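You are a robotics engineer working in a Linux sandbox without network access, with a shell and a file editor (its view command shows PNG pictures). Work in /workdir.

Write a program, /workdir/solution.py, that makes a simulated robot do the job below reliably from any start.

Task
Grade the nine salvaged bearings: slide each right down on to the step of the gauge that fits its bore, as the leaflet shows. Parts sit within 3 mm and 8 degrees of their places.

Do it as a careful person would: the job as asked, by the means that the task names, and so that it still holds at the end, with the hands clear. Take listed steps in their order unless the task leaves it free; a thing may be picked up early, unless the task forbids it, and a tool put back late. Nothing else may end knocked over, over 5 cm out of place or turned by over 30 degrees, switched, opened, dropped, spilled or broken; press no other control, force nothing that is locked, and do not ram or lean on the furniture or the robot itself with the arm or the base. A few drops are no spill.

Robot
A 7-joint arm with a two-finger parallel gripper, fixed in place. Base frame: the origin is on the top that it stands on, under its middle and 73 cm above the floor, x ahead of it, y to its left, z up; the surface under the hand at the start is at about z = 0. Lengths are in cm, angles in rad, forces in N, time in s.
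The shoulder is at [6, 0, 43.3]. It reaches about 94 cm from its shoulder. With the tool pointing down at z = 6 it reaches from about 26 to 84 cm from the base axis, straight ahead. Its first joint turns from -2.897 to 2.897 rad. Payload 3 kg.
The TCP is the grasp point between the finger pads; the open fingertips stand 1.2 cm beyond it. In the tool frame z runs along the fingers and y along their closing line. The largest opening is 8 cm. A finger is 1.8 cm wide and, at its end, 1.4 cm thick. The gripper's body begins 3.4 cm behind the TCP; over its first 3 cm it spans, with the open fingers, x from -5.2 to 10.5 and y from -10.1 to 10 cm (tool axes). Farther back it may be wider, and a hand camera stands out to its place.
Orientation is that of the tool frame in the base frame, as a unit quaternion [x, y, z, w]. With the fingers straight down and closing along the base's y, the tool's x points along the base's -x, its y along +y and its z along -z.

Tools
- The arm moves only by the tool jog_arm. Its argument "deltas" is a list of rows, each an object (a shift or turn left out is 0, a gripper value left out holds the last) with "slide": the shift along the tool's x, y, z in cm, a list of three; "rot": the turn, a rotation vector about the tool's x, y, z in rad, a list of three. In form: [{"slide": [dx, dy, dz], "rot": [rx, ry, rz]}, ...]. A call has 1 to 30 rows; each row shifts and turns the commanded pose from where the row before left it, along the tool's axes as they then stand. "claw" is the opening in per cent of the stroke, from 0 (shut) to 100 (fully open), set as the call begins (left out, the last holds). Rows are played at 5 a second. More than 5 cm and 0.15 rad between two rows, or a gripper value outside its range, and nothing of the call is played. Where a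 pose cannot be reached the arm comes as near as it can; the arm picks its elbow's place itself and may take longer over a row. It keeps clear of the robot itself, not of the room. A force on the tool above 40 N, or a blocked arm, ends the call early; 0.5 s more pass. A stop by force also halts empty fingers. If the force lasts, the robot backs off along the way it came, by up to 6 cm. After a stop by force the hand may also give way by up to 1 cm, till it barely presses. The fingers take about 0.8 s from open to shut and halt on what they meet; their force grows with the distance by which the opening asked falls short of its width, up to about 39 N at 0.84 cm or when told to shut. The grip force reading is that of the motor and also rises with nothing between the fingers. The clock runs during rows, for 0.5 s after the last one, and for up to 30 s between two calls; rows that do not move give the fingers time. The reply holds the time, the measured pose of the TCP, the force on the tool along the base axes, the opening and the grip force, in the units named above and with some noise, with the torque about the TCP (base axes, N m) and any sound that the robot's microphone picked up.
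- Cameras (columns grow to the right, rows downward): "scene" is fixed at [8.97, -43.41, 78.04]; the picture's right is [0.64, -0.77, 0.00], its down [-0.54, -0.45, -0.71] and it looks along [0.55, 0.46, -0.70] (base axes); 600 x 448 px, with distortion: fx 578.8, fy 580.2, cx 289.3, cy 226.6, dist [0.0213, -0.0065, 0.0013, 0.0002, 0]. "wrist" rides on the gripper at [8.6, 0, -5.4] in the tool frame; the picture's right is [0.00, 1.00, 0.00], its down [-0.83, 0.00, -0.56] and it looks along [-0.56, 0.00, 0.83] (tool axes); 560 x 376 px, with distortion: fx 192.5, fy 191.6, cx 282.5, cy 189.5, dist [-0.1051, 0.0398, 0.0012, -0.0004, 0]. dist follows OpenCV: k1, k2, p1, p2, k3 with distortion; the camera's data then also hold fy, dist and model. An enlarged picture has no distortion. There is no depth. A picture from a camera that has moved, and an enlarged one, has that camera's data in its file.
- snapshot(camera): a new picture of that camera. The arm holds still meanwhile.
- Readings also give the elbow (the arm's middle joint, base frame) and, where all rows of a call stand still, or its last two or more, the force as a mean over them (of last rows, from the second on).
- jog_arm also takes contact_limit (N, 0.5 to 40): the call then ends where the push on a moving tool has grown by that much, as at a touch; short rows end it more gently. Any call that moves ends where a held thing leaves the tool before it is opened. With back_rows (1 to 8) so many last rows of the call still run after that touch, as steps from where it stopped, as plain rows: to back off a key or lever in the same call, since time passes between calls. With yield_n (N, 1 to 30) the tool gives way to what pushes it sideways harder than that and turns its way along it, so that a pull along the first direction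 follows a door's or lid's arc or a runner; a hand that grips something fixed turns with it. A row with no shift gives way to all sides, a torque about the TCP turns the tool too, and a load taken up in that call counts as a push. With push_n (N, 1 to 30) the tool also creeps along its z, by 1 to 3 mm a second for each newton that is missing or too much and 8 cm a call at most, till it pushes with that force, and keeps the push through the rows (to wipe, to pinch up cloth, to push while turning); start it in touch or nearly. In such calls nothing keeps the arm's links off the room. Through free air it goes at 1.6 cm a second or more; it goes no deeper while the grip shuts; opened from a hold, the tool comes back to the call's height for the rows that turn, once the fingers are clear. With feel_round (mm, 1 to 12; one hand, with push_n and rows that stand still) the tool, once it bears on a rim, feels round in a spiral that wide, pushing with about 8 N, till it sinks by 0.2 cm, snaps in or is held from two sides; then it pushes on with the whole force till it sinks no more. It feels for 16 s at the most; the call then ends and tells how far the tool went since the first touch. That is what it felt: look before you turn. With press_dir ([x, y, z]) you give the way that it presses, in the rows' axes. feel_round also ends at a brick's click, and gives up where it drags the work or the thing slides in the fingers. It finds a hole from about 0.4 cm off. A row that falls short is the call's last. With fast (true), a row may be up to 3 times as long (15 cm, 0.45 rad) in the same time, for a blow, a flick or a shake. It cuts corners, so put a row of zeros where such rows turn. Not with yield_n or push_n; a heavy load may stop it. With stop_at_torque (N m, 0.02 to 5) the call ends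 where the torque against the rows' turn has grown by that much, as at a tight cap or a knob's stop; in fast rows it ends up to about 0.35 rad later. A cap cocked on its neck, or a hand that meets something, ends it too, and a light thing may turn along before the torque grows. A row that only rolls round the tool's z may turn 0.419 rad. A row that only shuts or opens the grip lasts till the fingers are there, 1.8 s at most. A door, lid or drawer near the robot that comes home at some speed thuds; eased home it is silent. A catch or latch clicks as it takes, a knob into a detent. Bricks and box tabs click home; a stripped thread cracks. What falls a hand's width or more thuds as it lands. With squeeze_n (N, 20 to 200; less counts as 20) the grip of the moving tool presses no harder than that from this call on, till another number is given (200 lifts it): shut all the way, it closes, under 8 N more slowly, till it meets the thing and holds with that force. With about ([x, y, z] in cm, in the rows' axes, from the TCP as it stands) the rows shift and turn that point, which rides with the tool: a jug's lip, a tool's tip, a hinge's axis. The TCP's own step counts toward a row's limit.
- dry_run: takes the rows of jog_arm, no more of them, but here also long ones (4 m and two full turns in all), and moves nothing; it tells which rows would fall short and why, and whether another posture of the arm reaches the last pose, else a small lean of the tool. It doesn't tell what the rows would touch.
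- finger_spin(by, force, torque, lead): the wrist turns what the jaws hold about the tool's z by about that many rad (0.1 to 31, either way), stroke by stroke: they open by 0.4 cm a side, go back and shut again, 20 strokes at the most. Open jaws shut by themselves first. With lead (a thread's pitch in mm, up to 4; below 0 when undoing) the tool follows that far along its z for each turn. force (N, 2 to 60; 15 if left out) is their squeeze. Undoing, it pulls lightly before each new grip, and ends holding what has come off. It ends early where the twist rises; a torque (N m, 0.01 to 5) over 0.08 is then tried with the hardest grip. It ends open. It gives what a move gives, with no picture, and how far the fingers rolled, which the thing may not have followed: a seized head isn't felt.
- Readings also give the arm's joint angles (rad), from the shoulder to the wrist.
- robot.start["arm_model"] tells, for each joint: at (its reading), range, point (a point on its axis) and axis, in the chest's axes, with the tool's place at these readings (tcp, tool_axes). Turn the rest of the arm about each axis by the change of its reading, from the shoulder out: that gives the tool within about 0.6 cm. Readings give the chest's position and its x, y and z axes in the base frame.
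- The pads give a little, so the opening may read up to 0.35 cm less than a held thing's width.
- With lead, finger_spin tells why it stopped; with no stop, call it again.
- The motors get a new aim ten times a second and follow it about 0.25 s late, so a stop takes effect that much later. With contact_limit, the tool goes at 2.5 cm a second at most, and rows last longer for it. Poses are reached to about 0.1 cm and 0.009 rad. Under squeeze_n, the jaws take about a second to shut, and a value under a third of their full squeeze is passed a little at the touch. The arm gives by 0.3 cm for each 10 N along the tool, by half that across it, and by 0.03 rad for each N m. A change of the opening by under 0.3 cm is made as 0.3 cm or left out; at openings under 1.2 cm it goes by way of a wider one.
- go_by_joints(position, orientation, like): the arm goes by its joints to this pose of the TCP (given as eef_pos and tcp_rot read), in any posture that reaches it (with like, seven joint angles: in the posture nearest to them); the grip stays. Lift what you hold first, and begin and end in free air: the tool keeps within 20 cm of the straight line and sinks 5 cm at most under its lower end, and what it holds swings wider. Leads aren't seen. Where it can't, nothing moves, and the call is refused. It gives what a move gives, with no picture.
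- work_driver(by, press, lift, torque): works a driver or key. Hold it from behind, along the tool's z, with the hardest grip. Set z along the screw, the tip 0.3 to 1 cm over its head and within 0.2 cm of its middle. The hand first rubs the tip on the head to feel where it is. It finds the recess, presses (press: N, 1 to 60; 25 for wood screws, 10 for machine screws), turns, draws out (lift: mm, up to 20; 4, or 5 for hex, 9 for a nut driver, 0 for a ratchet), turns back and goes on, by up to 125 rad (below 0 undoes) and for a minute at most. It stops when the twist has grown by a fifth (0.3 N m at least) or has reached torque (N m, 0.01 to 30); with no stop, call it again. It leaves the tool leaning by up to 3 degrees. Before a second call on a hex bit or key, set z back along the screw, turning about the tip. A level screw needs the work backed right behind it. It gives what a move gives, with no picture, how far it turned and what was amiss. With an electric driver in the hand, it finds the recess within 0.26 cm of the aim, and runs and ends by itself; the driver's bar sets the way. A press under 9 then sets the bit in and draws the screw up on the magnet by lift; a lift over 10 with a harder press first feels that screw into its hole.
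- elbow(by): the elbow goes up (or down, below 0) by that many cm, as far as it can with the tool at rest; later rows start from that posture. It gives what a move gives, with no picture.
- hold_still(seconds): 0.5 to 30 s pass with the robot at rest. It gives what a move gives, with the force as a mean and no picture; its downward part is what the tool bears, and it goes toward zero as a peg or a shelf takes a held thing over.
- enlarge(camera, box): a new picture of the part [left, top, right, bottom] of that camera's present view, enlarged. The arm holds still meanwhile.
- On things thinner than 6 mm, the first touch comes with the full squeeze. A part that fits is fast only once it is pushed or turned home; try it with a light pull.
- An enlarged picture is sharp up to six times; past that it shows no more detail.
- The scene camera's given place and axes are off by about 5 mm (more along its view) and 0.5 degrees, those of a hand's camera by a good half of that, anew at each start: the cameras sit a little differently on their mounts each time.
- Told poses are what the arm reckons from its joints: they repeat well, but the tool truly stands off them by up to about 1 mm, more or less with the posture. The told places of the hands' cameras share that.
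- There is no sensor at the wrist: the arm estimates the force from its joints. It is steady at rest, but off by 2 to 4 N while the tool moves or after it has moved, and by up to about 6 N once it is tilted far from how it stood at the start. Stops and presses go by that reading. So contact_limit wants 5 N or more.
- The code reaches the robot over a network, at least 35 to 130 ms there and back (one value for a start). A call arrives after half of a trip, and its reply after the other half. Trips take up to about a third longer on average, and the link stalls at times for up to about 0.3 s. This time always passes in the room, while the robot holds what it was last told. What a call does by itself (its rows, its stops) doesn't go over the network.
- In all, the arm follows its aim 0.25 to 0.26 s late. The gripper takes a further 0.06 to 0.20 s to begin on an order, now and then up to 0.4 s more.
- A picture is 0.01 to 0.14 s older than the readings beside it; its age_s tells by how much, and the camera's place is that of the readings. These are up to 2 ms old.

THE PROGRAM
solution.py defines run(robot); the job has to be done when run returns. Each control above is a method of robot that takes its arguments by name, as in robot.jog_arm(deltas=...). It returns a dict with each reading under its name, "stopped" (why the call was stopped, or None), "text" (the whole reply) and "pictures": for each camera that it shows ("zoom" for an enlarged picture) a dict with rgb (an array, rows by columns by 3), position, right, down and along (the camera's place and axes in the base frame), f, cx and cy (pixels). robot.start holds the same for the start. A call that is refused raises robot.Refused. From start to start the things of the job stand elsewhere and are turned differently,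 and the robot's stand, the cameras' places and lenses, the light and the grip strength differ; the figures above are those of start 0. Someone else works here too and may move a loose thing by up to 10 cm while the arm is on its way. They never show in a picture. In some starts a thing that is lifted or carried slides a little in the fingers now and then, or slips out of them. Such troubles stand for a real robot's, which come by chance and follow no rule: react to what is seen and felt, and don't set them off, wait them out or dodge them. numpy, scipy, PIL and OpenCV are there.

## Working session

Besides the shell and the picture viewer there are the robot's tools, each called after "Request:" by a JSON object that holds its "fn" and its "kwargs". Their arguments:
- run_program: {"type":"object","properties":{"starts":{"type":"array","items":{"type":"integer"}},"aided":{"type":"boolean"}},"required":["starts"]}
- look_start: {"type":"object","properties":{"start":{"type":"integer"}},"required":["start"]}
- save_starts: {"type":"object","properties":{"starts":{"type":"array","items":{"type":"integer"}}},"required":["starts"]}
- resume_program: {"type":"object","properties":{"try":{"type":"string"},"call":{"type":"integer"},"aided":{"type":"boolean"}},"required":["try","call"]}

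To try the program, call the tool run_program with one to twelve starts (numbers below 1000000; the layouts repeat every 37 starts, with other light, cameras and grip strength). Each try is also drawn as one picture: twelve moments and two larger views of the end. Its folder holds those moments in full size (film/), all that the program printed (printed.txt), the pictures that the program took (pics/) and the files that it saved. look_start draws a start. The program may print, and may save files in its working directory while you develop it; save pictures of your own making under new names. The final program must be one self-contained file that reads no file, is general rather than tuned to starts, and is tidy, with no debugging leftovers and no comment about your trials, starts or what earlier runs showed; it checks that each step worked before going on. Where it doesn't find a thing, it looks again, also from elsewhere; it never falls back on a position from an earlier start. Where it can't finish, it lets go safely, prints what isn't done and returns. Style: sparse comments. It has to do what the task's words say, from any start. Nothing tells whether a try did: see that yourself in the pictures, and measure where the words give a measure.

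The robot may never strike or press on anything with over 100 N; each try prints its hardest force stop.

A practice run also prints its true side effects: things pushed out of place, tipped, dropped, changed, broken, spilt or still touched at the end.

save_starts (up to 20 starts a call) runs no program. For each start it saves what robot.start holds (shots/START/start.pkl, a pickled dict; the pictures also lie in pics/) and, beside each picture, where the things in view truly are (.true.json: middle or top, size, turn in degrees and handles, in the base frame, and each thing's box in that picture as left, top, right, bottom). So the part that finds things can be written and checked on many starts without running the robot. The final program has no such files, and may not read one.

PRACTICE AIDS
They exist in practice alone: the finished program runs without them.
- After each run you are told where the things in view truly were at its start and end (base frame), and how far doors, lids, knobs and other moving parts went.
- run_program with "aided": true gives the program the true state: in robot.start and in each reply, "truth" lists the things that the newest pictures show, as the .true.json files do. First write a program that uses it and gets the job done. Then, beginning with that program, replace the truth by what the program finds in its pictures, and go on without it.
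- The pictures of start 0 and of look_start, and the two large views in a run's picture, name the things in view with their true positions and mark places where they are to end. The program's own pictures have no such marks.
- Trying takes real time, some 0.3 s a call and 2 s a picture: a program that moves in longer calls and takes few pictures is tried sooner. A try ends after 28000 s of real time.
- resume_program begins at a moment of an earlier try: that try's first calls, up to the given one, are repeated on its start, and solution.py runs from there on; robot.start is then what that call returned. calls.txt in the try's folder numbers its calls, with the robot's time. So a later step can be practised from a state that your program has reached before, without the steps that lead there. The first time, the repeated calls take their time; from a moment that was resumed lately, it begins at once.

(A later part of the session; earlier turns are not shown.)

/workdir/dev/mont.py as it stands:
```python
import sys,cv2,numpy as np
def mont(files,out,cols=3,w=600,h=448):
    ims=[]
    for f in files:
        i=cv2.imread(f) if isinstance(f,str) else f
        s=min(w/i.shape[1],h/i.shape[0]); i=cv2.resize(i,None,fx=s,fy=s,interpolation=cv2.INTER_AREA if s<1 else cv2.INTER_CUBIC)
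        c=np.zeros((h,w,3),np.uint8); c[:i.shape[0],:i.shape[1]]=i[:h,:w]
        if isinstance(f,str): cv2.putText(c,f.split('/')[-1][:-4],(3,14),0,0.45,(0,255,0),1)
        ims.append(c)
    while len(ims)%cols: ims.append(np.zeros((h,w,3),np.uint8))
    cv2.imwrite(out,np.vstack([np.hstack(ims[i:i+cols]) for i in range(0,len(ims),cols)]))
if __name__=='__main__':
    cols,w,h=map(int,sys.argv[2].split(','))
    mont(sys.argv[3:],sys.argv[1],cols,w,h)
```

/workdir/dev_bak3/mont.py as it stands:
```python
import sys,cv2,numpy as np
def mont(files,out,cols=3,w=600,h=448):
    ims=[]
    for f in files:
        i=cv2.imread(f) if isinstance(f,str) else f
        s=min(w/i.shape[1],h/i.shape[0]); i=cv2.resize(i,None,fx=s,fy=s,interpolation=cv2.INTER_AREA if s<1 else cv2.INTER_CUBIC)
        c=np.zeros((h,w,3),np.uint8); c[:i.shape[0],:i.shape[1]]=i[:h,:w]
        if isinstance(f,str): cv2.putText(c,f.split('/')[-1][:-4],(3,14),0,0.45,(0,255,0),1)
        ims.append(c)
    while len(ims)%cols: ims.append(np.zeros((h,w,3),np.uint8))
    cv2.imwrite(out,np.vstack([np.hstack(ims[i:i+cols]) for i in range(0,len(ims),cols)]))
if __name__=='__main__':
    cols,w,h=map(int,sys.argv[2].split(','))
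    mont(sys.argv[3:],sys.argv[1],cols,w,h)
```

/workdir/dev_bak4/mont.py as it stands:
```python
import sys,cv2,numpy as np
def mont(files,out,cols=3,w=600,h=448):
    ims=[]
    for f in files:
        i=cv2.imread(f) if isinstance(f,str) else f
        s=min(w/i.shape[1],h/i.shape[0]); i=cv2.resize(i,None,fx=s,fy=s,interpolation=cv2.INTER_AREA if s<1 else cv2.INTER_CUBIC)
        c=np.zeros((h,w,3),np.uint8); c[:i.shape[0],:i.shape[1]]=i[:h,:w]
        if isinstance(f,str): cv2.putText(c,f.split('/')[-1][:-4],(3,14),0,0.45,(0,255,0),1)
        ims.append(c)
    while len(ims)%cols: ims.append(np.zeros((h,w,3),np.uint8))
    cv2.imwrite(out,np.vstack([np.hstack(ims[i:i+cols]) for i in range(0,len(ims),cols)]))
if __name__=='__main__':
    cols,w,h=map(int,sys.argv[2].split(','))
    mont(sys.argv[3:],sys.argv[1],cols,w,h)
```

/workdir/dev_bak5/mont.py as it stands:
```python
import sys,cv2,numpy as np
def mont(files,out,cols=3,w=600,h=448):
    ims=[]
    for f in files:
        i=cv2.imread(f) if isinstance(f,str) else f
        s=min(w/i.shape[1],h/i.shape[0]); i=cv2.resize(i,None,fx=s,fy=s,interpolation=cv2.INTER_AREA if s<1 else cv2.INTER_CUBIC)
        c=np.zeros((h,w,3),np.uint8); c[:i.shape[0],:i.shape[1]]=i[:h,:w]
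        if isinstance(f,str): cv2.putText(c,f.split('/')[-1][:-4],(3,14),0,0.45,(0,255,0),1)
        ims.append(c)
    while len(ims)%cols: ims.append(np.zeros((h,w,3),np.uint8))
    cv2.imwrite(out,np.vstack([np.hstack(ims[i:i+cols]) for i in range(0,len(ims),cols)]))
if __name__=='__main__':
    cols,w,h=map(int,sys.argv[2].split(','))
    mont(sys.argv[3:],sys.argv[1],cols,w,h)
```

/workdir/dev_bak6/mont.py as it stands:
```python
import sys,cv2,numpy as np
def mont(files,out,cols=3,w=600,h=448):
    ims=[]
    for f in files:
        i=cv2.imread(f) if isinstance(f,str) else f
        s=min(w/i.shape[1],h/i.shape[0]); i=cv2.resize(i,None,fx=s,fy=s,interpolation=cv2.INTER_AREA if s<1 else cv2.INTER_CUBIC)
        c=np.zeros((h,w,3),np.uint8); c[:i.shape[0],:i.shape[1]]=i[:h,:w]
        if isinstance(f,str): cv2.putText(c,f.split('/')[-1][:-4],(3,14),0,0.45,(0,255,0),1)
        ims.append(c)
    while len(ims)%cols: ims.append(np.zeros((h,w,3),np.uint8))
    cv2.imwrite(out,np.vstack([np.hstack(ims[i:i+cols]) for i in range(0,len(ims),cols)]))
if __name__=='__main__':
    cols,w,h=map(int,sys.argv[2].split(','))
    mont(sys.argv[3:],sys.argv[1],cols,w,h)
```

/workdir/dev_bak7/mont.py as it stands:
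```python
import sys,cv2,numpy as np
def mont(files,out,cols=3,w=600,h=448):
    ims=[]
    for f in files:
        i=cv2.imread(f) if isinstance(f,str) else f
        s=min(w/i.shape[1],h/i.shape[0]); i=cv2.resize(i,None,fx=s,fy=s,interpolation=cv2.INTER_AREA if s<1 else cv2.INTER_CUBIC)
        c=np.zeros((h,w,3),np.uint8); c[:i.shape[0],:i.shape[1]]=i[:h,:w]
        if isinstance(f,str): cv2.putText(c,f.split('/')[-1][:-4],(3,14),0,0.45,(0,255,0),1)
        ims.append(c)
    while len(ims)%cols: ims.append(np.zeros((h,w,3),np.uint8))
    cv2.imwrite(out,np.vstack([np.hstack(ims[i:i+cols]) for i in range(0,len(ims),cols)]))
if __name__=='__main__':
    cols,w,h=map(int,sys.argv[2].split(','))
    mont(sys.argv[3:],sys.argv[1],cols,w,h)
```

View /workdir/runs/059_start188/film.png

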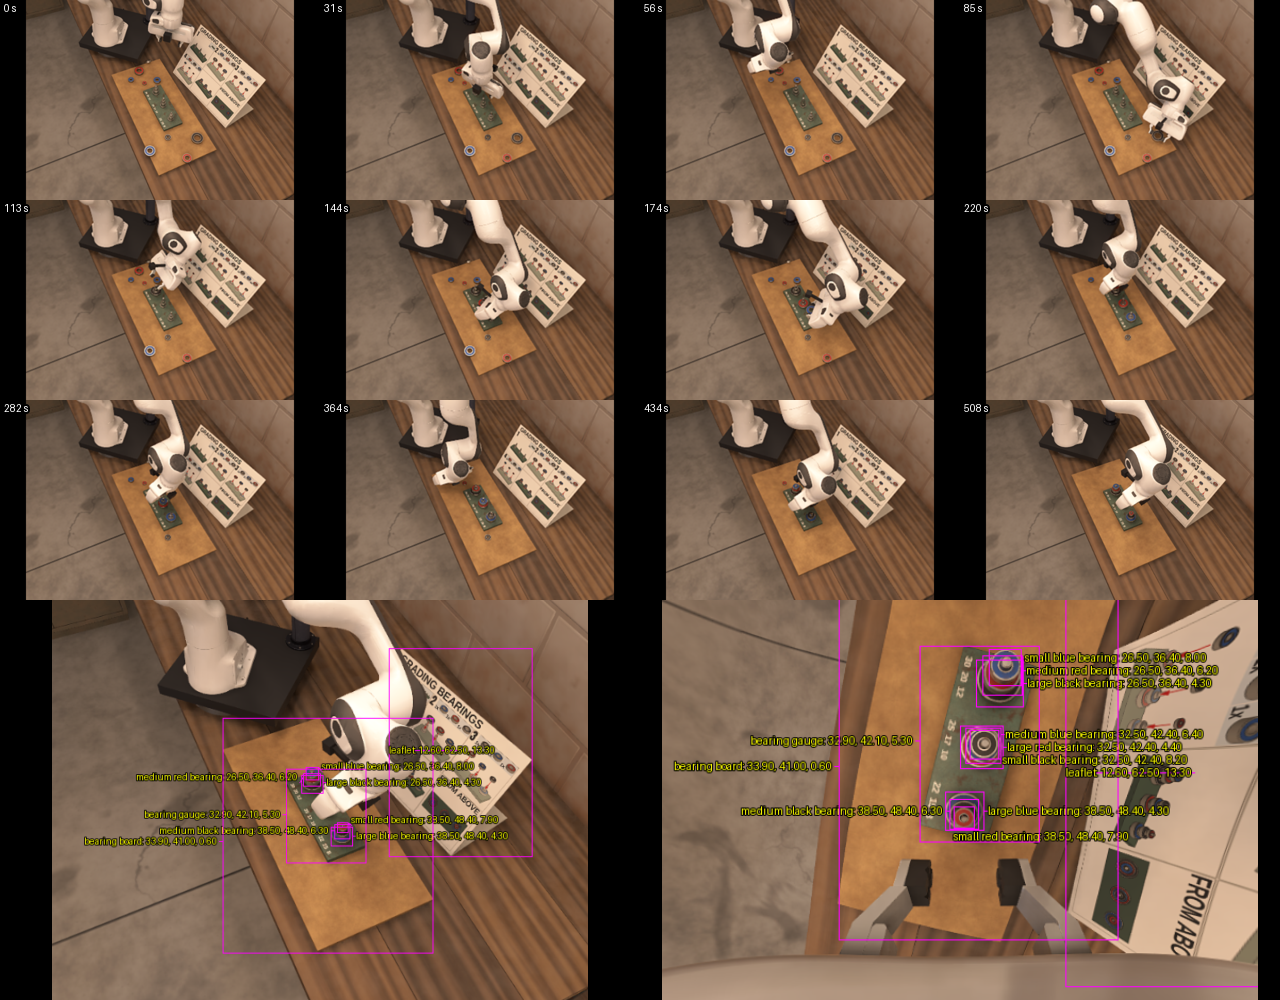

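Request:
{"fn": "run_program", "kwargs": {"starts": [196,197,198,199,200,201,202,203,204,205,206,207]}}

```text
start 196: the program ran to its end; ended at 419 s after 219 calls; force stops 0; side effects: none; picture: runs/060_start196/film.png
truly, at the start (base frame, cm): large black bearing middle [63.4, -37.1, 1.9], turned -94.0 degrees; medium red bearing middle [67.7, -46.4, 1.8], turned -86.0 degrees; small blue bearing middle [18.1, -22.9, 1.7], turned -146.0 degrees; large red bearing middle [28.7, -6.9, 2.0], turned 99.0 degrees; medium blue bearing middle [37.5, -11.3, 1.8], turned -45.0 degrees; small black bearing middle [56.6, -43.8, 1.7], turned -45.0 degrees; large blue bearing middle [55.6, -52.6, 1.9], turned 12.0 degrees; medium black bearing middle [29.7, 2.3, 0.6], turned -53.0 degrees; small red bearing middle [31.7, -14.1, 1.6], turned -134.0 degrees; bearing gauge middle [45.6, -29.3, 5.3], turned -45.0 degrees; bearing board middle [44.5, -30.4, 0.6], turned -45.0 degrees; leaflet middle [66.8, -9.0, 13.3], turned -57.0 degrees
truly, at the end (base frame, cm): large black bearing middle [39.9, -22.9, 4.3], turned -154.0 degrees; medium red bearing middle [39.9, -22.9, 6.2], turned -177.0 degrees; small blue bearing middle [39.9, -22.9, 8.0], turned -116.0 degrees; large red bearing middle [46.0, -28.9, 4.4], turned 130.0 degrees; medium blue bearing middle [46.0, -29.0, 6.4], turned -30.0 degrees; small black bearing middle [45.9, -29.0, 8.2], turned -30.0 degrees; large blue bearing middle [52.0, -35.0, 4.3], turned -49.0 degrees; medium black bearing middle [52.0, -35.0, 6.3], turned -79.0 degrees; small red bearing middle [51.9, -35.0, 7.9], turned -132.0 degrees; bearing gauge middle [45.6, -29.3, 5.3], turned -45.0 degrees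; bearing board middle [44.5, -30.4, 0.6], turned -45.0 degrees; leaflet middle [66.8, -9.0, 13.3], turned -57.0 degrees
medium black bearing: it slipped out of the fingers
All nine bearings are seated.

start 197: the program ran to its end; ended at 430 s after 217 calls; force stops 0; side effects: none; picture: runs/060_start197/film.png
truly, at the start (base frame, cm): large black bearing middle [70.6, 11.1, 1.9], turned -155.0 degrees; medium red bearing middle [79.1, 1.9, 1.8], turned -119.0 degrees; small blue bearing middle [33.3, -12.7, 1.7], turned 101.0 degrees; large red bearing middle [25.1, -7.1, 2.0], turned 58.0 degrees; medium blue bearing middle [34.5, 8.5, 1.8], turned 0.0 degrees; small black bearing middle [69.8, -1.0, 1.7], turned -165.0 degrees; large blue bearing middle [72.9, -14.2, 1.9], turned 165.0 degrees; medium black bearing middle [23.3, 9.6, 1.8], turned -132.0 degrees; small red bearing middle [37.6, 2.9, 1.6], turned 98.0 degrees; bearing gauge middle [53.0, 1.5, 5.3], turned 0.0 degrees; bearing board middle [53.0, 0.0, 0.6], turned 0.0 degrees; leaflet middle [55.1, 29.0, 13.3], turned 3.0 degrees
truly, at the end (base frame, cm): large black bearing middle [44.5, 2.0, 4.3], turned -140.0 degrees; medium red bearing middle [44.5, 2.0, 6.2], turned 151.0 degrees; small blue bearing middle [44.5, 2.0, 8.0], turned 130.0 degrees; large red bearing middle [53.0, 2.0, 4.4], turned 178.0 degrees; medium blue bearing middle [53.0, 2.0, 6.4], turned 0.0 degrees; small black bearing middle [53.0, 2.0, 8.2], turned -165.0 degrees; large blue bearing middle [61.5, 1.9, 4.3], turned 91.0 degrees; medium black bearing middle [61.5, 2.0, 6.3], turned -162.0 degrees; small red bearing middle [61.5, 2.0, 7.9], turned -52.0 degrees; bearing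 gauge middle [53.0, 1.5, 5.3], turned 0.0 degrees; bearing board middle [53.0, 0.0, 0.6], turned 0.0 degrees; leaflet middle [55.1, 29.0, 13.3], turned 3.0 degrees
All nine bearings are seated.

start 198: the program ran to its end; ended at 537 s after 264 calls; force stops 0; side effects: none; picture: runs/060_start198/film.png
truly, at the start (base frame, cm): large black bearing middle [75.6, 21.2, 1.9], turned 138.0 degrees; medium red bearing middle [81.7, 7.1, 1.8], turned -66.0 degrees; small blue bearing middle [34.4, -5.7, 1.2], turned 40.0 degrees; large red bearing middle [32.8, 13.4, 2.0], turned 118.0 degrees; medium blue bearing middle [41.8, 21.3, 1.8], turned -155.0 degrees; small black bearing middle [79.3, 13.3, 1.7], turned -71.0 degrees; large blue bearing middle [75.9, -5.2, 1.7], turned -93.0 degrees; medium black bearing middle [24.7, 16.6, 0.6], turned 74.0 degrees; small red bearing middle [37.5, 3.4, 1.6], turned 86.0 degrees
truly, at the end (base frame, cm): large black bearing middle [49.5, 11.9, 4.3], turned -87.0 degrees; medium red bearing middle [49.5, 12.0, 6.2], turned -123.0 degrees; small blue bearing middle [49.5, 12.0, 8.0], turned 148.0 degrees; large red bearing middle [58.0, 11.9, 4.4], turned 178.0 degrees; medium blue bearing middle [58.0, 12.0, 6.4], turned 176.0 degrees; small black bearing middle [58.0, 12.0, 8.2], turned 20.0 degrees; large blue bearing middle [66.5, 12.0, 4.3], turned -123.0 degrees; medium black bearing middle [66.5, 12.0, 6.3], turned 45.0 degrees; small red bearing middle [66.5, 12.0, 7.9], turned 101.0 degrees; bearing gauge middle [58.0, 11.5, 5.3], turned 0.0 degrees; bearing board middle [58.0, 10.0, 0.6], turned 0.0 degrees; leaflet middle [58.3, 39.7, 13.3], turned -9.0 degrees
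medium red bearing: the fingers did not close on it
All nine bearings are seated.

start 199: the program ran to its end; ended at 470 s after 247 calls; force stops 1, the hardest at 40 N; side effects: none; picture: runs/060_start199/film.png
truly, at the start (base frame, cm): large black bearing middle [59.4, 35.4, 1.9], turned 45.0 degrees; medium red bearing middle [70.7, 34.7, 1.8], turned 45.0 degrees; small blue bearing middle [39.7, -5.9, 1.7], turned -172.0 degrees; large red bearing middle [32.0, -3.2, 2.0], turned 5.0 degrees; medium blue bearing middle [32.5, 9.2, 1.8], turned 45.0 degrees; small black bearing middle [65.0, 28.3, 1.7], turned 45.0 degrees; large blue bearing middle [74.0, 28.5, 1.9], turned 153.0 degrees; medium black bearing middle [20.5, 0.2, 0.6], turned 29.0 degrees; small red bearing middle [36.1, 2.7, 1.6], turned -125.0 degrees; bearing gauge middle [50.6, 17.3, 5.3], turned 45.0 degrees
truly, at the end (base frame, cm): large black bearing middle [44.1, 11.7, 4.3], turned -88.0 degrees; medium red bearing middle [44.2, 11.7, 6.2], turned -63.0 degrees; small blue bearing middle [44.2, 11.7, 8.0], turned -142.0 degrees; large red bearing middle [50.2, 17.7, 4.4], turned 50.0 degrees; medium blue bearing middle [50.2, 17.7, 6.4], turned 61.0 degrees; small black bearing middle [50.2, 17.7, 8.2], turned 45.0 degrees; large blue bearing middle [56.2, 23.7, 4.3], turned -117.0 degrees; medium black bearing middle [56.2, 23.7, 6.3], turned 27.0 degrees; small red bearing middle [56.2, 23.7, 7.9], turned -111.0 degrees; bearing gauge middle [50.5, 17.3, 5.3], turned 45.0 degrees; bearing board middle [51.6, 16.3, 0.6], turned 45.0 degrees; leaflet middle [31.2, 38.6, 13.3], turned 53.0 degrees
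large red bearing: it slipped out of the fingers
All nine bearings are seated.

start 200: the program ran to its end; ended at 444 s after 223 calls; force stops 0; side effects: none; picture: runs/060_start200/film.png
truly, at the start (base frame, cm): large black bearing middle [79.0, 13.3, 1.9], turned 146.0 degrees; medium red bearing middle [89.4, 4.9, 1.4], turned 33.0 degrees; small blue bearing middle [39.2, -6.5, 1.7], turned 60.0 degrees; large red bearing middle [25.4, -1.8, 1.4], turned -176.0 degrees; medium blue bearing middle [39.1, 16.5, 1.8], turned 21.0 degrees; small black bearing middle [76.0, 4.0, 1.7], turned 0.0 degrees; large blue bearing middle [73.2, -4.2, 1.9], turned -146.0 degrees; medium black bearing middle [32.7, 17.6, 1.8], turned -92.0 degrees; small red bearing middle [34.5, 9.3, 1.6], turned -30.0 degrees; leaflet middle [63.3, 34.3, 13.3], turned 7.0 degrees
truly, at the end (base frame, cm): large black bearing middle [49.5, 7.0, 4.3], turned 116.0 degrees; medium red bearing middle [49.5, 7.0, 6.2], turned 121.0 degrees; small blue bearing middle [49.5, 7.0, 8.0], turned 90.0 degrees; large red bearing middle [58.0, 6.9, 4.4], turned -46.0 degrees; medium blue bearing middle [58.0, 7.0, 6.4], turned -9.0 degrees; small black bearing middle [58.0, 7.0, 8.2], turned 75.0 degrees; large blue bearing middle [66.5, 7.0, 4.3], turned -116.0 degrees; medium black bearing middle [66.5, 6.9, 6.3], turned -107.0 degrees; small red bearing middle [66.5, 7.0, 7.9], turned -30.0 degrees; bearing gauge middle [58.0, 6.5, 5.3], turned 0.0 degrees; bearing board middle [58.0, 5.0, 0.6], turned 0.0 degrees; leaflet middle [63.3, 34.3, 13.3], turned 7.0 degrees
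large red bearing: the fingers did not close on it
All nine bearings are seated.

start 201: the program ran to its end; ended at 444 s after 231 calls; force stops 0; side effects: none; picture: runs/060_start201/film.png
truly, at the start (base frame, cm): large black bearing middle [61.8, -40.7, 1.9], turned 55.0 degrees; medium red bearing middle [62.9, -49.5, 1.8], turned -45.0 degrees; small blue bearing middle [26.9, -23.1, 1.7], turned -64.0 degrees; large red bearing middle [28.8, -12.9, 2.0], turned -46.0 degrees; medium blue bearing middle [37.8, -6.6, 1.8], turned 33.0 degrees; small black bearing middle [52.5, -44.6, 1.7], turned 136.0 degrees; large blue bearing middle [50.6, -54.1, 1.9], turned 109.0 degrees; medium black bearing middle [26.1, -1.0, 0.6], turned 121.0 degrees; small red bearing middle [31.3, -20.6, 1.6], turned 66.0 degrees; bearing gauge middle [45.6, -29.3, 5.3], turned -45.0 degrees; bearing board middle [44.5, -30.4, 0.6], turned -45.0 degrees
truly, at the end (base frame, cm): large black bearing middle [39.9, -23.0, 4.3], turned 26.0 degrees; medium red bearing middle [39.9, -23.0, 6.2], turned -120.0 degrees; small blue bearing middle [39.9, -23.0, 8.0], turned -65.0 degrees; large red bearing middle [45.9, -29.0, 4.4], turned -28.0 degrees; medium blue bearing middle [46.0, -29.0, 6.4], turned 4.0 degrees; small black bearing middle [45.9, -29.0, 8.2], turned 151.0 degrees; large blue bearing middle [51.9, -35.0, 4.3], turned 64.0 degrees; medium black bearing middle [51.9, -35.0, 6.3], turned 91.0 degrees; small red bearing middle [52.0, -35.0, 7.9], turned 81.0 degrees; bearing gauge middle [45.6, -29.3, 5.3], turned -45.0 degrees; bearing board middle [44.5, -30.4, 0.6], turned -45.0 degrees; leaflet middle [62.7, -4.9, 13.3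], turned -52.0 degrees
large black bearing: the fingers touched something
large black bearing: it slipped out of the fingers
All nine bearings are seated.

start 202: the program ran to its end; ended at 469 s after 232 calls; force stops 0; side effects: none; picture: runs/060_start202/film.png
truly, at the start (base frame, cm): large black bearing middle [14.5, 65.9, 1.9], turned 23.0 degrees; medium red bearing middle [30.1, 74.6, 1.8], turned 177.0 degrees; small blue bearing middle [40.1, 32.5, 1.4], turned 164.0 degrees; large red bearing middle [29.8, 20.9, 2.0], turned -115.0 degrees; medium blue bearing middle [13.9, 30.3, 1.8], turned -94.0 degrees; small black bearing middle [30.1, 66.0, 1.7], turned -69.0 degrees; large blue bearing middle [38.0, 71.5, 1.9], turned -13.0 degrees; medium black bearing middle [21.9, 26.3, 1.8], turned -24.0 degrees; small red bearing middle [33.8, 29.6, 1.6], turned 21.0 degrees; leaflet middle [-3.0, 43.7, 13.3], turned 96.0 degrees; bearing gauge middle [23.5, 48.0, 5.3], turned 90.0 degrees; bearing board middle [25.0, 48.0, 0.6], turned 90.0 degrees
truly, at the end (base frame, cm): large black bearing middle [23.0, 39.5, 4.3], turned 53.0 degrees; medium red bearing middle [23.0, 39.5, 6.2], turned -63.0 degrees; small blue bearing middle [23.0, 39.5, 8.0], turned 78.0 degrees; large red bearing middle [23.0, 48.0, 4.4], turned -146.0 degrees; medium blue bearing middle [23.0, 48.0, 6.4], turned -63.0 degrees; small black bearing middle [23.0, 48.0, 8.2], turned -69.0 degrees; large blue bearing middle [23.0, 56.5, 4.3], turned 81.0 degrees; medium black bearing middle [23.0, 56.5, 6.3], turned -8.0 degrees; small red bearing middle [23.0, 56.5, 7.9], turned 50.0 degrees; bearing gauge middle [23.5, 48.0, 5.3], turned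 90.0 degrees; bearing board middle [25.0, 48.0, 0.6], turned 90.0 degrees; leaflet middle [-3.0, 43.7, 13.3], turned 96.0 degrees
large red bearing: it slipped out of the fingers
All nine bearings are seated.

start 203: the program ran to its end; ended at 424 s after 219 calls; force stops 0; side effects: none; picture: runs/060_start203/film.png
truly, at the start (base frame, cm): large black bearing middle [60.1, -41.7, 1.9], turned -45.0 degrees; medium red bearing middle [65.2, -49.2, 1.8], turned 4.0 degrees; small blue bearing middle [25.5, -28.4, 1.7], turned 82.0 degrees; large red bearing middle [21.8, -13.7, 2.0], turned 50.0 degrees; medium blue bearing middle [34.6, -13.4, 1.8], turned -53.0 degrees; small black bearing middle [53.3, -48.8, 1.7], turned 9.0 degrees; large blue bearing middle [46.5, -51.6, 1.9], turned -109.0 degrees; medium black bearing middle [28.7, -2.0, 1.4], turned -150.0 degrees; small red bearing middle [28.1, -18.0, 1.6], turned 179.0 degrees; bearing gauge middle [42.1, -32.9, 5.3], turned -45.0 degrees; bearing board middle [41.0, -33.9, 0.6], turned -45.0 degrees
truly, at the end (base frame, cm): large black bearing middle [36.4, -26.5, 4.3], turned -15.0 degrees; medium red bearing middle [36.4, -26.5, 6.2], turned 124.0 degrees; small blue bearing middle [36.4, -26.5, 8.0], turned 68.0 degrees; large red bearing middle [42.4, -32.5, 4.4], turned -11.0 degrees; medium blue bearing middle [42.4, -32.5, 6.4], turned -23.0 degrees; small black bearing middle [42.4, -32.5, 8.2], turned 9.0 degrees; large blue bearing middle [48.5, -38.5, 4.3], turned -20.0 degrees; medium black bearing middle [48.4, -38.6, 6.3], turned 132.0 degrees; small red bearing middle [48.5, -38.6, 7.9], turned 179.0 degrees; bearing gauge middle [42.1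, -32.9, 5.3], turned -45.0 degrees; bearing board middle [41.0, -33.9, 0.6], turned -45.0 degrees; leaflet middle [61.4, -14.0, 13.3], turned -49.0 degrees
large blue bearing: the fingers did not close on it
All nine bearings are seated.

start 204: the program ran to its end; ended at 512 s after 254 calls; force stops 0; side effects: none; picture: runs/060_start204/film.png
truly, at the start (base frame, cm): large black bearing middle [72.5, 15.9, 1.9], turned 38.0 degrees; medium red bearing middle [78.6, 0.3, 1.8], turned 67.0 degrees; small blue bearing middle [31.5, -5.2, 1.7], turned 107.0 degrees; large red bearing middle [26.2, 7.6, 2.0], turned -70.0 degrees; medium blue bearing middle [38.0, 16.8, 1.8], turned -70.0 degrees; small black bearing middle [71.4, 6.4, 1.7], turned -45.0 degrees; large blue bearing middle [69.1, -9.3, 1.9], turned 168.0 degrees; medium black bearing middle [28.0, 15.6, 1.8], turned 18.0 degrees; small red bearing middle [36.6, 7.0, 1.6], turned -73.0 degrees; bearing gauge middle [53.0, 6.5, 5.3], turned 0.0 degrees; bearing board middle [53.0, 5.0, 0.6], turned 0.0 degrees
truly, at the end (base frame, cm): large black bearing middle [44.5, 7.0, 4.3], turned 11.0 degrees; medium red bearing middle [44.5, 7.0, 6.2], turned 7.0 degrees; small blue bearing middle [44.5, 7.0, 8.0], turned 137.0 degrees; large red bearing middle [53.0, 7.0, 4.4], turned 5.0 degrees; medium blue bearing middle [53.0, 7.0, 6.4], turned -25.0 degrees; small black bearing middle [53.0, 7.0, 8.2], turned -61.0 degrees; large blue bearing middle [61.5, 7.0, 4.3], turned 138.0 degrees; medium black bearing middle [61.5, 7.0, 6.3], turned 48.0 degrees; small red bearing middle [61.5, 7.0, 7.9], turned 156.0 degrees; bearing gauge middle [53.0, 6.5, 5.3],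 turned 0.0 degrees; bearing board middle [53.0, 5.0, 0.6], turned 0.0 degrees; leaflet middle [49.3, 34.6, 13.3], turned 9.0 degrees
large black bearing: it slipped out of the fingers
large black bearing: the fingers did not close on it
large black bearing: it slipped out of the fingers
All nine bearings are seated.

start 205: the program ran to its end; ended at 982 s after 468 calls; force stops 0; side effects: none; picture: runs/060_start205/film.png
truly, at the start (base frame, cm): large black bearing middle [80.7, 15.0, 1.9], turned -176.0 degrees; medium red bearing middle [87.0, 7.4, 1.8], turned -27.0 degrees; small blue bearing middle [38.9, -5.1, 1.4], turned 1.0 degrees; large red bearing middle [35.3, 6.0, 2.0], turned 74.0 degrees; medium blue bearing middle [45.6, 23.6, 1.8], turned 18.0 degrees; small black bearing middle [79.3, 9.1, 1.7], turned 90.0 degrees; large blue bearing middle [79.7, -4.0, 1.9], turned 13.0 degrees; medium black bearing middle [29.5, 24.5, 0.6], turned -19.0 degrees; small red bearing middle [43.2, 5.9, 1.6], turned 107.0 degrees
truly, at the end (base frame, cm): large black bearing middle [54.5, 12.0, 4.3], turned 4.0 degrees; medium red bearing middle [54.5, 12.0, 6.2], turned 169.0 degrees; small blue bearing middle [54.5, 12.0, 8.0], turned -44.0 degrees; large red bearing middle [63.0, 12.0, 4.4], turned 149.0 degrees; medium blue bearing middle [63.0, 12.0, 6.4], turned 63.0 degrees; small black bearing middle [63.0, 12.0, 8.2], turned 90.0 degrees; large blue bearing middle [71.5, 12.0, 4.3], turned -18.0 degrees; medium black bearing middle [71.5, 12.0, 6.3], turned -80.0 degrees; small red bearing middle [71.5, 12.0, 7.9], turned 152.0 degrees; bearing gauge middle [63.0, 11.5, 5.3], turned 0.0 degrees; bearing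 board middle [63.0, 10.0, 0.6], turned 0.0 degrees; leaflet middle [59.5, 40.5, 13.3], turned 6.0 degrees
All nine bearings are seated.

start 206: the program ran to its end; ended at 445 s after 222 calls; force stops 0; side effects: none; picture: runs/060_start206/film.png
truly, at the start (base frame, cm): large black bearing middle [80.6, 19.2, 1.9], turned 35.0 degrees; medium red bearing middle [84.5, 9.5, 1.8], turned 0.0 degrees; small blue bearing middle [36.0, 0.4, 1.7], turned 142.0 degrees; large red bearing middle [30.8, 8.9, 2.0], turned -22.0 degrees; medium blue bearing middle [37.5, 22.5, 1.8], turned -7.0 degrees; small black bearing middle [76.0, 9.0, 1.7], turned 0.0 degrees; large blue bearing middle [74.8, 0.5, 1.9], turned -28.0 degrees; medium black bearing middle [29.8, 16.4, 1.8], turned 138.0 degrees; small red bearing middle [39.0, 5.4, 1.6], turned -176.0 degrees; leaflet middle [44.8, 36.5, 13.3], turned -1.0 degrees
truly, at the end (base frame, cm): large black bearing middle [49.5, 12.0, 4.3], turned -71.0 degrees; medium red bearing middle [49.5, 12.0, 6.2], turned -165.0 degrees; small blue bearing middle [49.5, 12.0, 8.0], turned 157.0 degrees; large red bearing middle [58.0, 12.0, 4.4], turned 23.0 degrees; medium blue bearing middle [58.0, 12.0, 6.4], turned 83.0 degrees; small black bearing middle [58.0, 12.0, 8.2], turned 90.0 degrees; large blue bearing middle [66.5, 12.0, 4.3], turned 17.0 degrees; medium black bearing middle [66.5, 12.0, 6.3], turned 138.0 degrees; small red bearing middle [66.5, 12.0, 7.9], turned -176.0 degrees; bearing gauge middle [58.0, 11.5, 5.3], turned 0.0 degrees; bearing board middle [58.0, 10.0, 0.6], turned 0.0 degrees; leaflet middle [44.8, 36.5, 13.3], turned -1.0 degrees
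medium red bearing: it slipped out of the fingers
All nine bearings are seated.

start 207: the program ran to its end; ended at 489 s after 249 calls; force stops 0; side effects: none; picture: runs/060_start207/film.png
truly, at the start (base frame, cm): large black bearing middle [80.1, 18.6, 1.9], turned -104.0 degrees; medium red bearing middle [88.4, 9.4, 1.8], turned -150.0 degrees; small blue bearing middle [42.1, -5.6, 1.2], turned -72.0 degrees; large red bearing middle [33.6, 4.3, 2.0], turned 120.0 degrees; medium blue bearing middle [39.5, 18.5, 1.8], turned 0.0 degrees; small black bearing middle [74.4, 8.2, 1.7], turned -67.0 degrees; large blue bearing middle [78.3, -1.7, 1.9], turned -9.0 degrees; medium black bearing middle [29.0, 18.7, 1.8], turned -30.0 degrees; small red bearing middle [40.5, 9.5, 1.6], turned 0.0 degrees; leaflet middle [52.0, 40.1, 13.3], turned 9.0 degrees; bearing gauge middle [58.0, 11.5, 5.3], turned 0.0 degrees; bearing board middle [58.0, 10.0, 0.6], turned 0.0 degrees
truly, at the end (base frame, cm): large black bearing middle [49.5, 12.0, 4.3], turned -149.0 degrees; medium red bearing middle [49.5, 12.0, 6.2], turned 45.0 degrees; small blue bearing middle [49.5, 12.0, 8.0], turned -119.0 degrees; large red bearing middle [58.0, 12.0, 4.4], turned -150.0 degrees; medium blue bearing middle [58.0, 12.0, 6.4], turned 15.0 degrees; small black bearing middle [58.0, 12.0, 8.2], turned -67.0 degrees; large blue bearing middle [66.5, 12.0, 4.3], turned -39.0 degrees; medium black bearing middle [66.5, 12.0, 6.3], turned -61.0 degrees; small red bearing middle [66.5, 12.0, 7.9], turned 0.0 degrees; bearing gauge middle [58.0, 11.5, 5.3], turned 0.0 degrees; bearing board middle [58.0, 10.0, 0.6], turned 0.0 degrees; leaflet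 middle [52.0, 40.1, 13.3], turned 9.0 degrees
All nine bearings are seated.
```

```bash
cd /workdir/runs/060_start199; grep -n -i -E "stop|force" calls.txt | head; sed -n 55,110p calls.txt | tr '\n' ';'; echo; ls pics/*.png | xargs -n1 basename | head -50 | tr '\n' ' '; echo; cat pics/071_zoom.json 2>/dev/null | head -30
```

```text
55 111.2 s enlarge;56 118.2 s dry_run;57 121.5 s jog_arm;58 121.6 s enlarge;59 127.5 s jog_arm;60 129.5 s jog_arm;61 131.6 s jog_arm;62 132.9 s jog_arm;63 134.6 s jog_arm;64 135.2 s dry_run;65 136.9 s jog_arm;66 137.0 s enlarge;67 148.4 s dry_run;68 150.2 s jog_arm;69 150.2 s enlarge;70 155.5 s jog_arm;71 157.3 s jog_arm;72 159.4 s jog_arm;73 160.4 s jog_arm;74 161.9 s jog_arm;75 162.0 s enlarge;76 163.7 s dry_run;77 166.7 s jog_arm;78 166.7 s enlarge;79 168.5 s jog_arm;80 168.5 s enlarge;81 172.1 s jog_arm;82 177.1 s jog_arm;83 179.0 s jog_arm;84 180.8 s jog_arm;85 180.8 s enlarge;86 188.8 s dry_run;87 194.4 s jog_arm;88 194.4 s enlarge;89 200.0 s jog_arm;90 201.8 s jog_arm;91 203.8 s jog_arm;92 204.7 s jog_arm;93 206.3 s jog_arm;94 206.3 s enlarge;95 207.7 s dry_run;96 211.8 s jog_arm;97 211.9 s enlarge;98 213.6 s jog_arm;99 213.7 s enlarge;100 217.2 s jog_arm;101 222.0 s jog_arm;102 224.1 s jog_arm;103 225.9 s jog_arm;104 225.9 s enlarge;105 230.7 s dry_run;106 235.6 s jog_arm;107 235.7 s enlarge;108 240.6 s jog_arm;109 242.6 s jog_arm;110 244.7 s jog_arm;
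000_scene.png 000_wrist.png 005_wrist.png 006_zoom.png 010_wrist.png 013_zoom.png 014_zoom.png 018_zoom.png 019_zoom.png 023_zoom.png 024_zoom.png 028_zoom.png 029_zoom.png 030_zoom.png 034_zoom.png 038_zoom.png 039_zoom.png 043_zoom.png 047_zoom.png 055_zoom.png 061_zoom.png 063_zoom.png 070_zoom.png 074_zoom.png 084_zoom.png 088_zoom.png 095_zoom.png 099_zoom.png 101_zoom.png 107_zoom.png 111_zoom.png 118_zoom.png 122_zoom.png 124_zoom.png 130_zoom.png 133_zoom.png 140_zoom.png 144_zoom.png 146_zoom.png 151_zoom.png 155_zoom.png 161_zoom.png 165_zoom.png 167_zoom.png 172_zoom.png 176_zoom.png 182_zoom.png 186_zoom.png 188_zoom.png 193_zoom.png xargs: basename: terminated by signal 13
```

View /workdir/runs/060_start199/film.png

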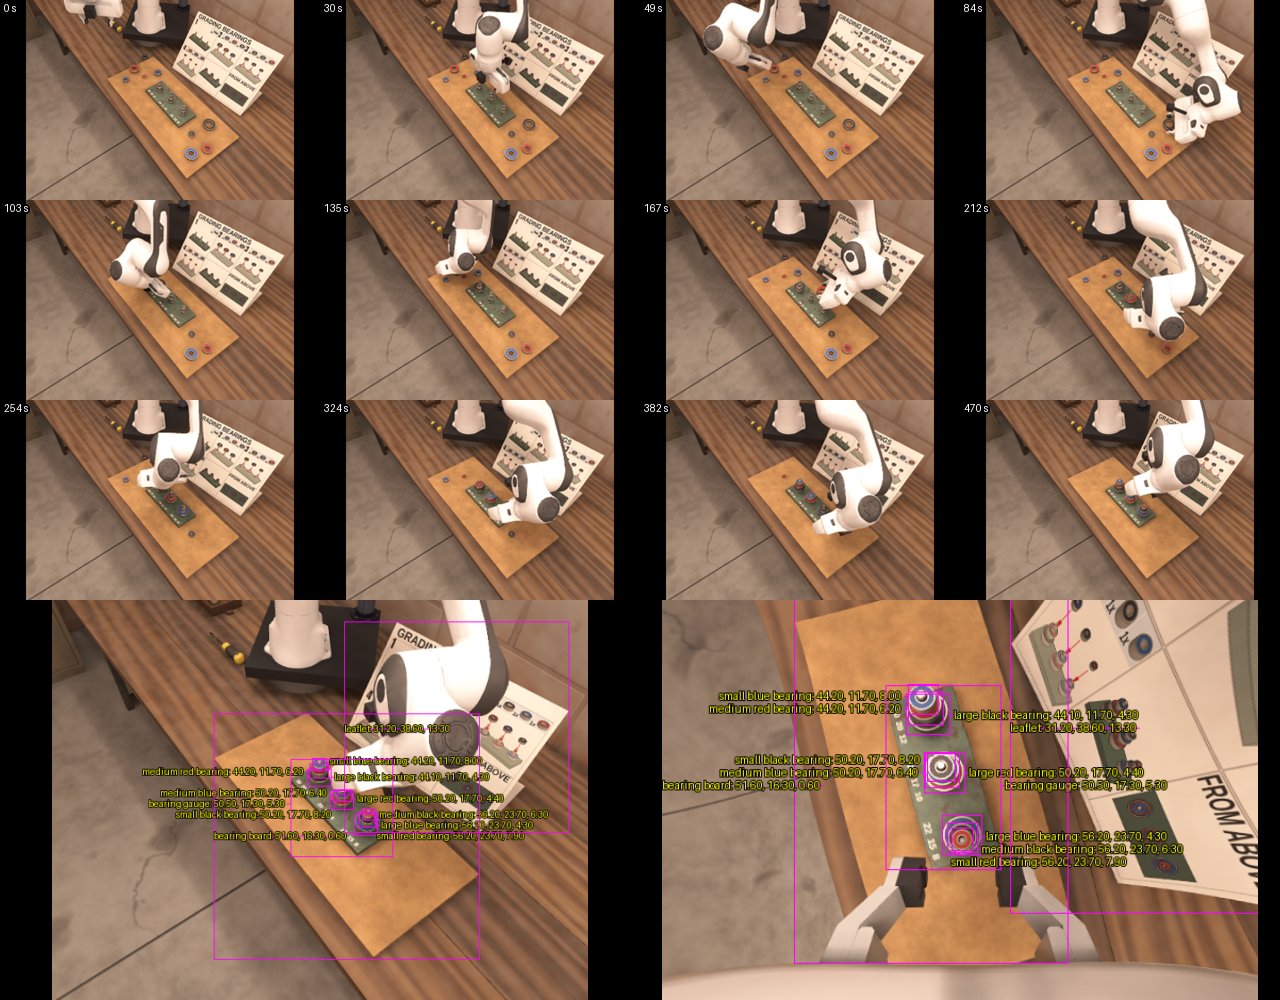

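View /workdir/runs/060_start205/film.png

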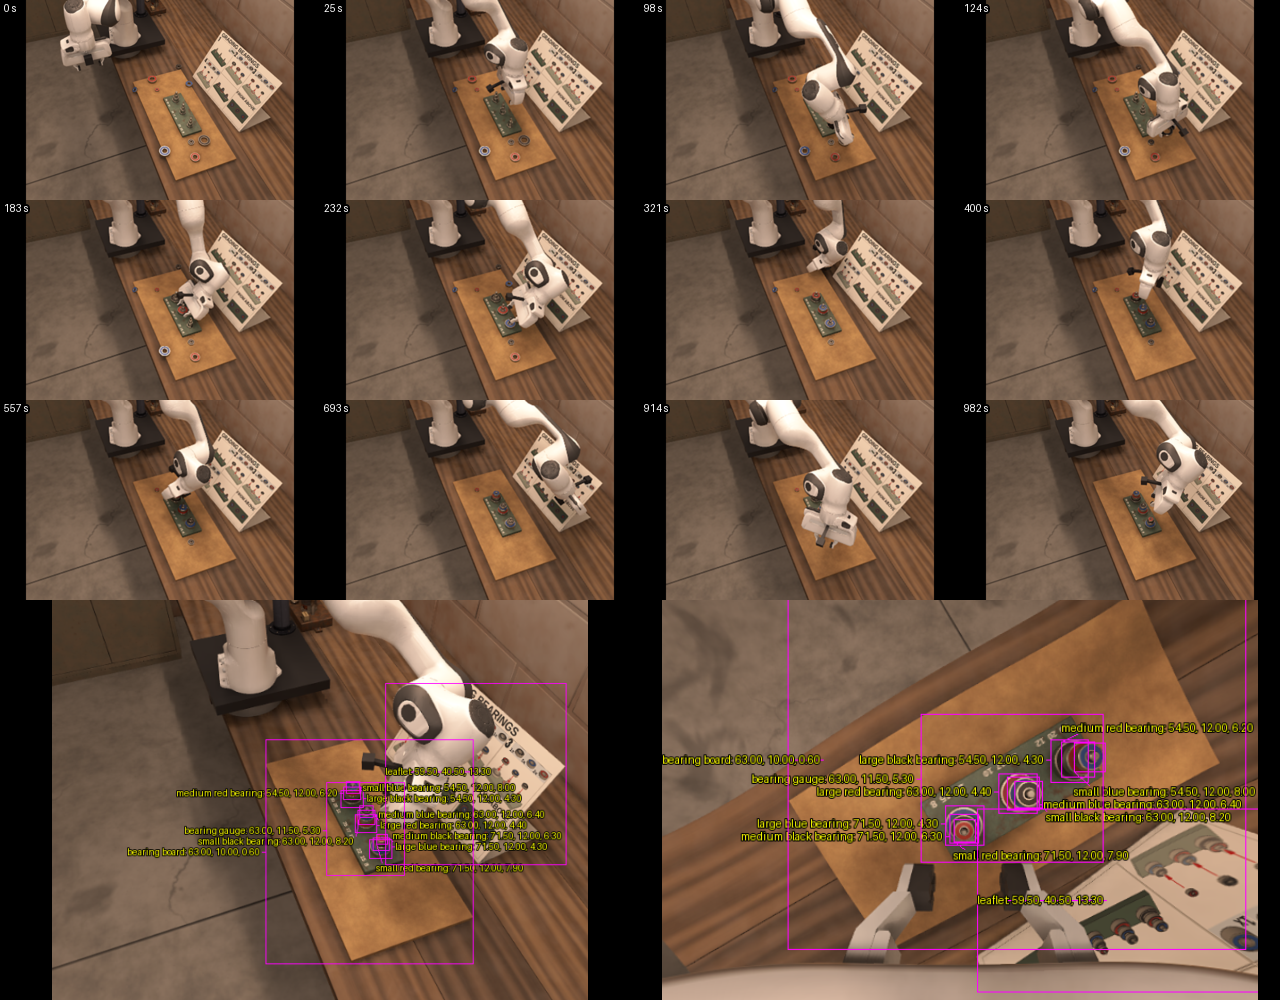

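```bash
cd /workdir/runs/060_start199; awk '{d=$2-p; p=$2; printf "%s:%s(%.1f) ", $1, substr($4,1,3), d; if ($4=="dry_run") printf "\n"}' calls.txt; cd ../060_start205; echo; ls pics/*.png | xargs -n1 basename | tr '\n' ' ' | cut -c1-900; cd pics; python3 /workdir/dev/mont.py /workdir/dev/m.png 3,560,376 $(ls *.png | sed -n 12,20p)
```

```text
1:jog(0.8) 2:dry(3.4) 
3:jog(2.9) 4:sna(0.1) 5:enl(1.0) 6:dry(1.1) 
7:jog(4.0) 8:sna(0.1) 9:dry(1.3) 
10:jog(2.2) 11:enl(0.0) 12:enl(0.9) 13:dry(1.2) 
14:jog(1.8) 15:enl(0.0) 16:enl(1.0) 17:dry(1.6) 
18:jog(6.4) 19:enl(0.0) 20:enl(1.0) 21:dry(2.8) 
22:jog(2.8) 23:enl(0.1) 24:enl(4.5) 25:enl(1.2) 26:dry(1.3) 
27:jog(1.8) 28:enl(0.0) 29:dry(3.8) 
30:jog(3.3) 31:enl(0.0) 32:enl(3.7) 33:dry(1.3) 
34:jog(1.7) 35:enl(0.1) 36:dry(13.6) 
37:jog(5.0) 38:enl(0.0) 39:jog(4.4) 40:jog(1.7) 41:jog(2.2) 42:jog(0.9) 43:jog(1.6) 44:enl(0.1) 45:dry(2.0) 
46:jog(5.4) 47:elb(1.1) 48:enl(0.0) 49:jog(1.9) 50:enl(0.1) 51:jog(3.7) 52:jog(4.5) 53:jog(2.0) 54:jog(1.8) 55:enl(0.0) 56:dry(7.0) 
57:jog(3.3) 58:enl(0.1) 59:jog(5.9) 60:jog(2.0) 61:jog(2.1) 62:jog(1.3) 63:jog(1.7) 64:dry(0.6) 
65:jog(1.7) 66:enl(0.1) 67:dry(11.4) 
68:jog(1.8) 69:enl(0.0) 70:jog(5.3) 71:jog(1.8) 72:jog(2.1) 73:jog(1.0) 74:jog(1.5) 75:enl(0.1) 76:dry(1.7) 
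77:jog(3.0) 78:enl(0.0) 79:jog(1.8) 80:enl(0.0) 81:jog(3.6) 82:jog(5.0) 83:jog(1.9) 84:jog(1.8) 85:enl(0.0) 86:dry(8.0) 
87:jog(5.6) 88:enl(0.0) 89:jog(5.6) 90:jog(1.8) 91:jog(2.0) 92:jog(0.9) 93:jog(1.6) 94:enl(0.0) 95:dry(1.4) 
96:jog(4.1) 97:enl(0.1) 98:jog(1.7) 99:enl(0.1) 100:jog(3.5) 101:jog(4.8) 102:jog(2.1) 103:jog(1.8) 104:enl(0.0) 105:dry(4.8) 
106:jog(4.9) 107:enl(0.1) 108:jog(4.9) 109:jog(2.0) 110:jog(2.1) 111:jog(1.0) 112:jog(1.5) 113:enl(0.1) 114:dry(1.5) 
115:jog(5.0) 116:enl(0.0) 117:jog(1.6) 118:enl(0.1) 119:jog(3.0) 120:jog(4.3) 121:jog(2.4) 122:jog(1.4) 123:enl(0.0) 124:dry(4.8) 
125:jog(1.5) 126:enl(0.1) 127:jog(4.9) 128:jog(1.8) 129:jog(1.9) 130:jog(1.0) 131:jog(1.4) 132:enl(0.1) 133:dry(1.4) 
134:jog(2.7) 135:enl(0.1) 136:jog(1.7) 137:enl(0.1) 138:jog(3.0) 139:jog(4.3) 140:jog(2.0) 141:jog(1.4) 142:enl(0.0) 143:dry(4.2) 
144:jog(3.1) 145:enl(0.1) 146:jog(3.6) 147:jog(2.0) 148:jog(2.3) 149:jog(1.0) 150:jog(1.5) 151:enl(0.1) 152:dry(0.9) 
153:jog(4.2) 154:enl(0.0) 155:jog(1.6) 156:enl(0.0) 157:jog(2.4) 158:jog(4.2) 159:jog(2.1) 160:jog(1.4) 161:enl(0.0) 162:dry(2.9) 
163:jog(3.0) 164:elb(1.0) 165:enl(0.0) 166:jog(3.6) 167:jog(1.9) 168:jog(2.0) 169:jog(0.9) 170:jog(1.4) 171:enl(0.0) 172:dry(0.9) 
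173:jog(2.6) 174:enl(0.1) 175:jog(1.4) 176:enl(0.1) 177:jog(1.8) 178:jog(4.1) 179:jog(0.8) 180:jog(1.2) 181:enl(0.0) 182:dry(3.0) 
183:jog(2.8) 184:enl(0.0) 185:jog(3.5) 186:jog(2.0) 187:jog(2.1) 188:jog(1.1) 189:jog(1.5) 190:enl(0.1) 191:dry(1.1) 
192:jog(2.0) 193:enl(0.0) 194:jog(1.7) 195:enl(0.1) 196:jog(1.9) 197:jog(4.0) 198:jog(2.0) 199:jog(1.1) 200:enl(0.1) 201:dry(1.7) 
202:jog(1.4) 203:enl(0.0) 204:dry(1.0) 
205:jog(1.4) 206:enl(0.0) 207:dry(1.0) 
208:jog(1.8) 209:enl(0.0) 210:dry(1.4) 
211:jog(2.1) 212:enl(0.1) 213:dry(1.2) 
214:jog(2.4) 215:enl(0.0) 216:dry(0.9) 
217:jog(2.2) 218:enl(0.0) 219:dry(0.6) 
220:jog(2.7) 221:enl(0.1) 222:dry(1.3) 
223:jog(6.5) 224:jog(3.0) 225:enl(0.0) 226:enl(1.3) 227:dry(3.8) 
228:jog(6.6) 229:jog(2.4) 230:enl(0.0) 231:jog(3.6) 232:jog(2.0) 233:jog(2.0) 234:jog(0.9) 235:jog(1.6) 236:enl(0.0) 237:dry(1.4) 
238:jog(3.5) 239:enl(0.1) 240:jog(1.5) 241:enl(0.1) 242:jog(1.6) 243:jog(3.8) 244:jog(2.3) 245:jog(1.2) 246:enl(0.1) 247:jog(1.9) 
000_scene.png 000_wrist.png 005_wrist.png 006_zoom.png 010_wrist.png 013_zoom.png 014_zoom.png 019_zoom.png 020_zoom.png 026_zoom.png 027_zoom.png 031_zoom.png 032_zoom.png 036_zoom.png 040_zoom.png 041_zoom.png 043_zoom.png 046_zoom.png 054_zoom.png 062_zoom.png 067_zoom.png 069_zoom.png 075_zoom.png 079_zoom.png 086_zoom.png 090_zoom.png 092_zoom.png 098_zoom.png 102_zoom.png 109_zoom.png 112_zoom.png 114_zoom.png 120_zoom.png 124_zoom.png 131_zoom.png 134_zoom.png 136_zoom.png 142_zoom.png 146_zoom.png 153_zoom.png 156_zoom.png 158_zoom.png 164_zoom.png 167_zoom.png 174_zoom.png 177_zoom.png 179_zoom.png 185_zoom.png 188_zoom.png 191_zoom.png 194_zoom.png 198_zoom.png 201_zoom.png 204_zoom.png 207_zoom.png 212_zoom.png 217_zoom.png 220_zoom.png 224_zoom.png 227_zoom.png 230_zoom.png 234_zoom.png 238_zoom.png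 241_zoom.png 244_zoom.png 247_zoom.png 251_zoom.png 255_zoom.png 258_zoom.png
```

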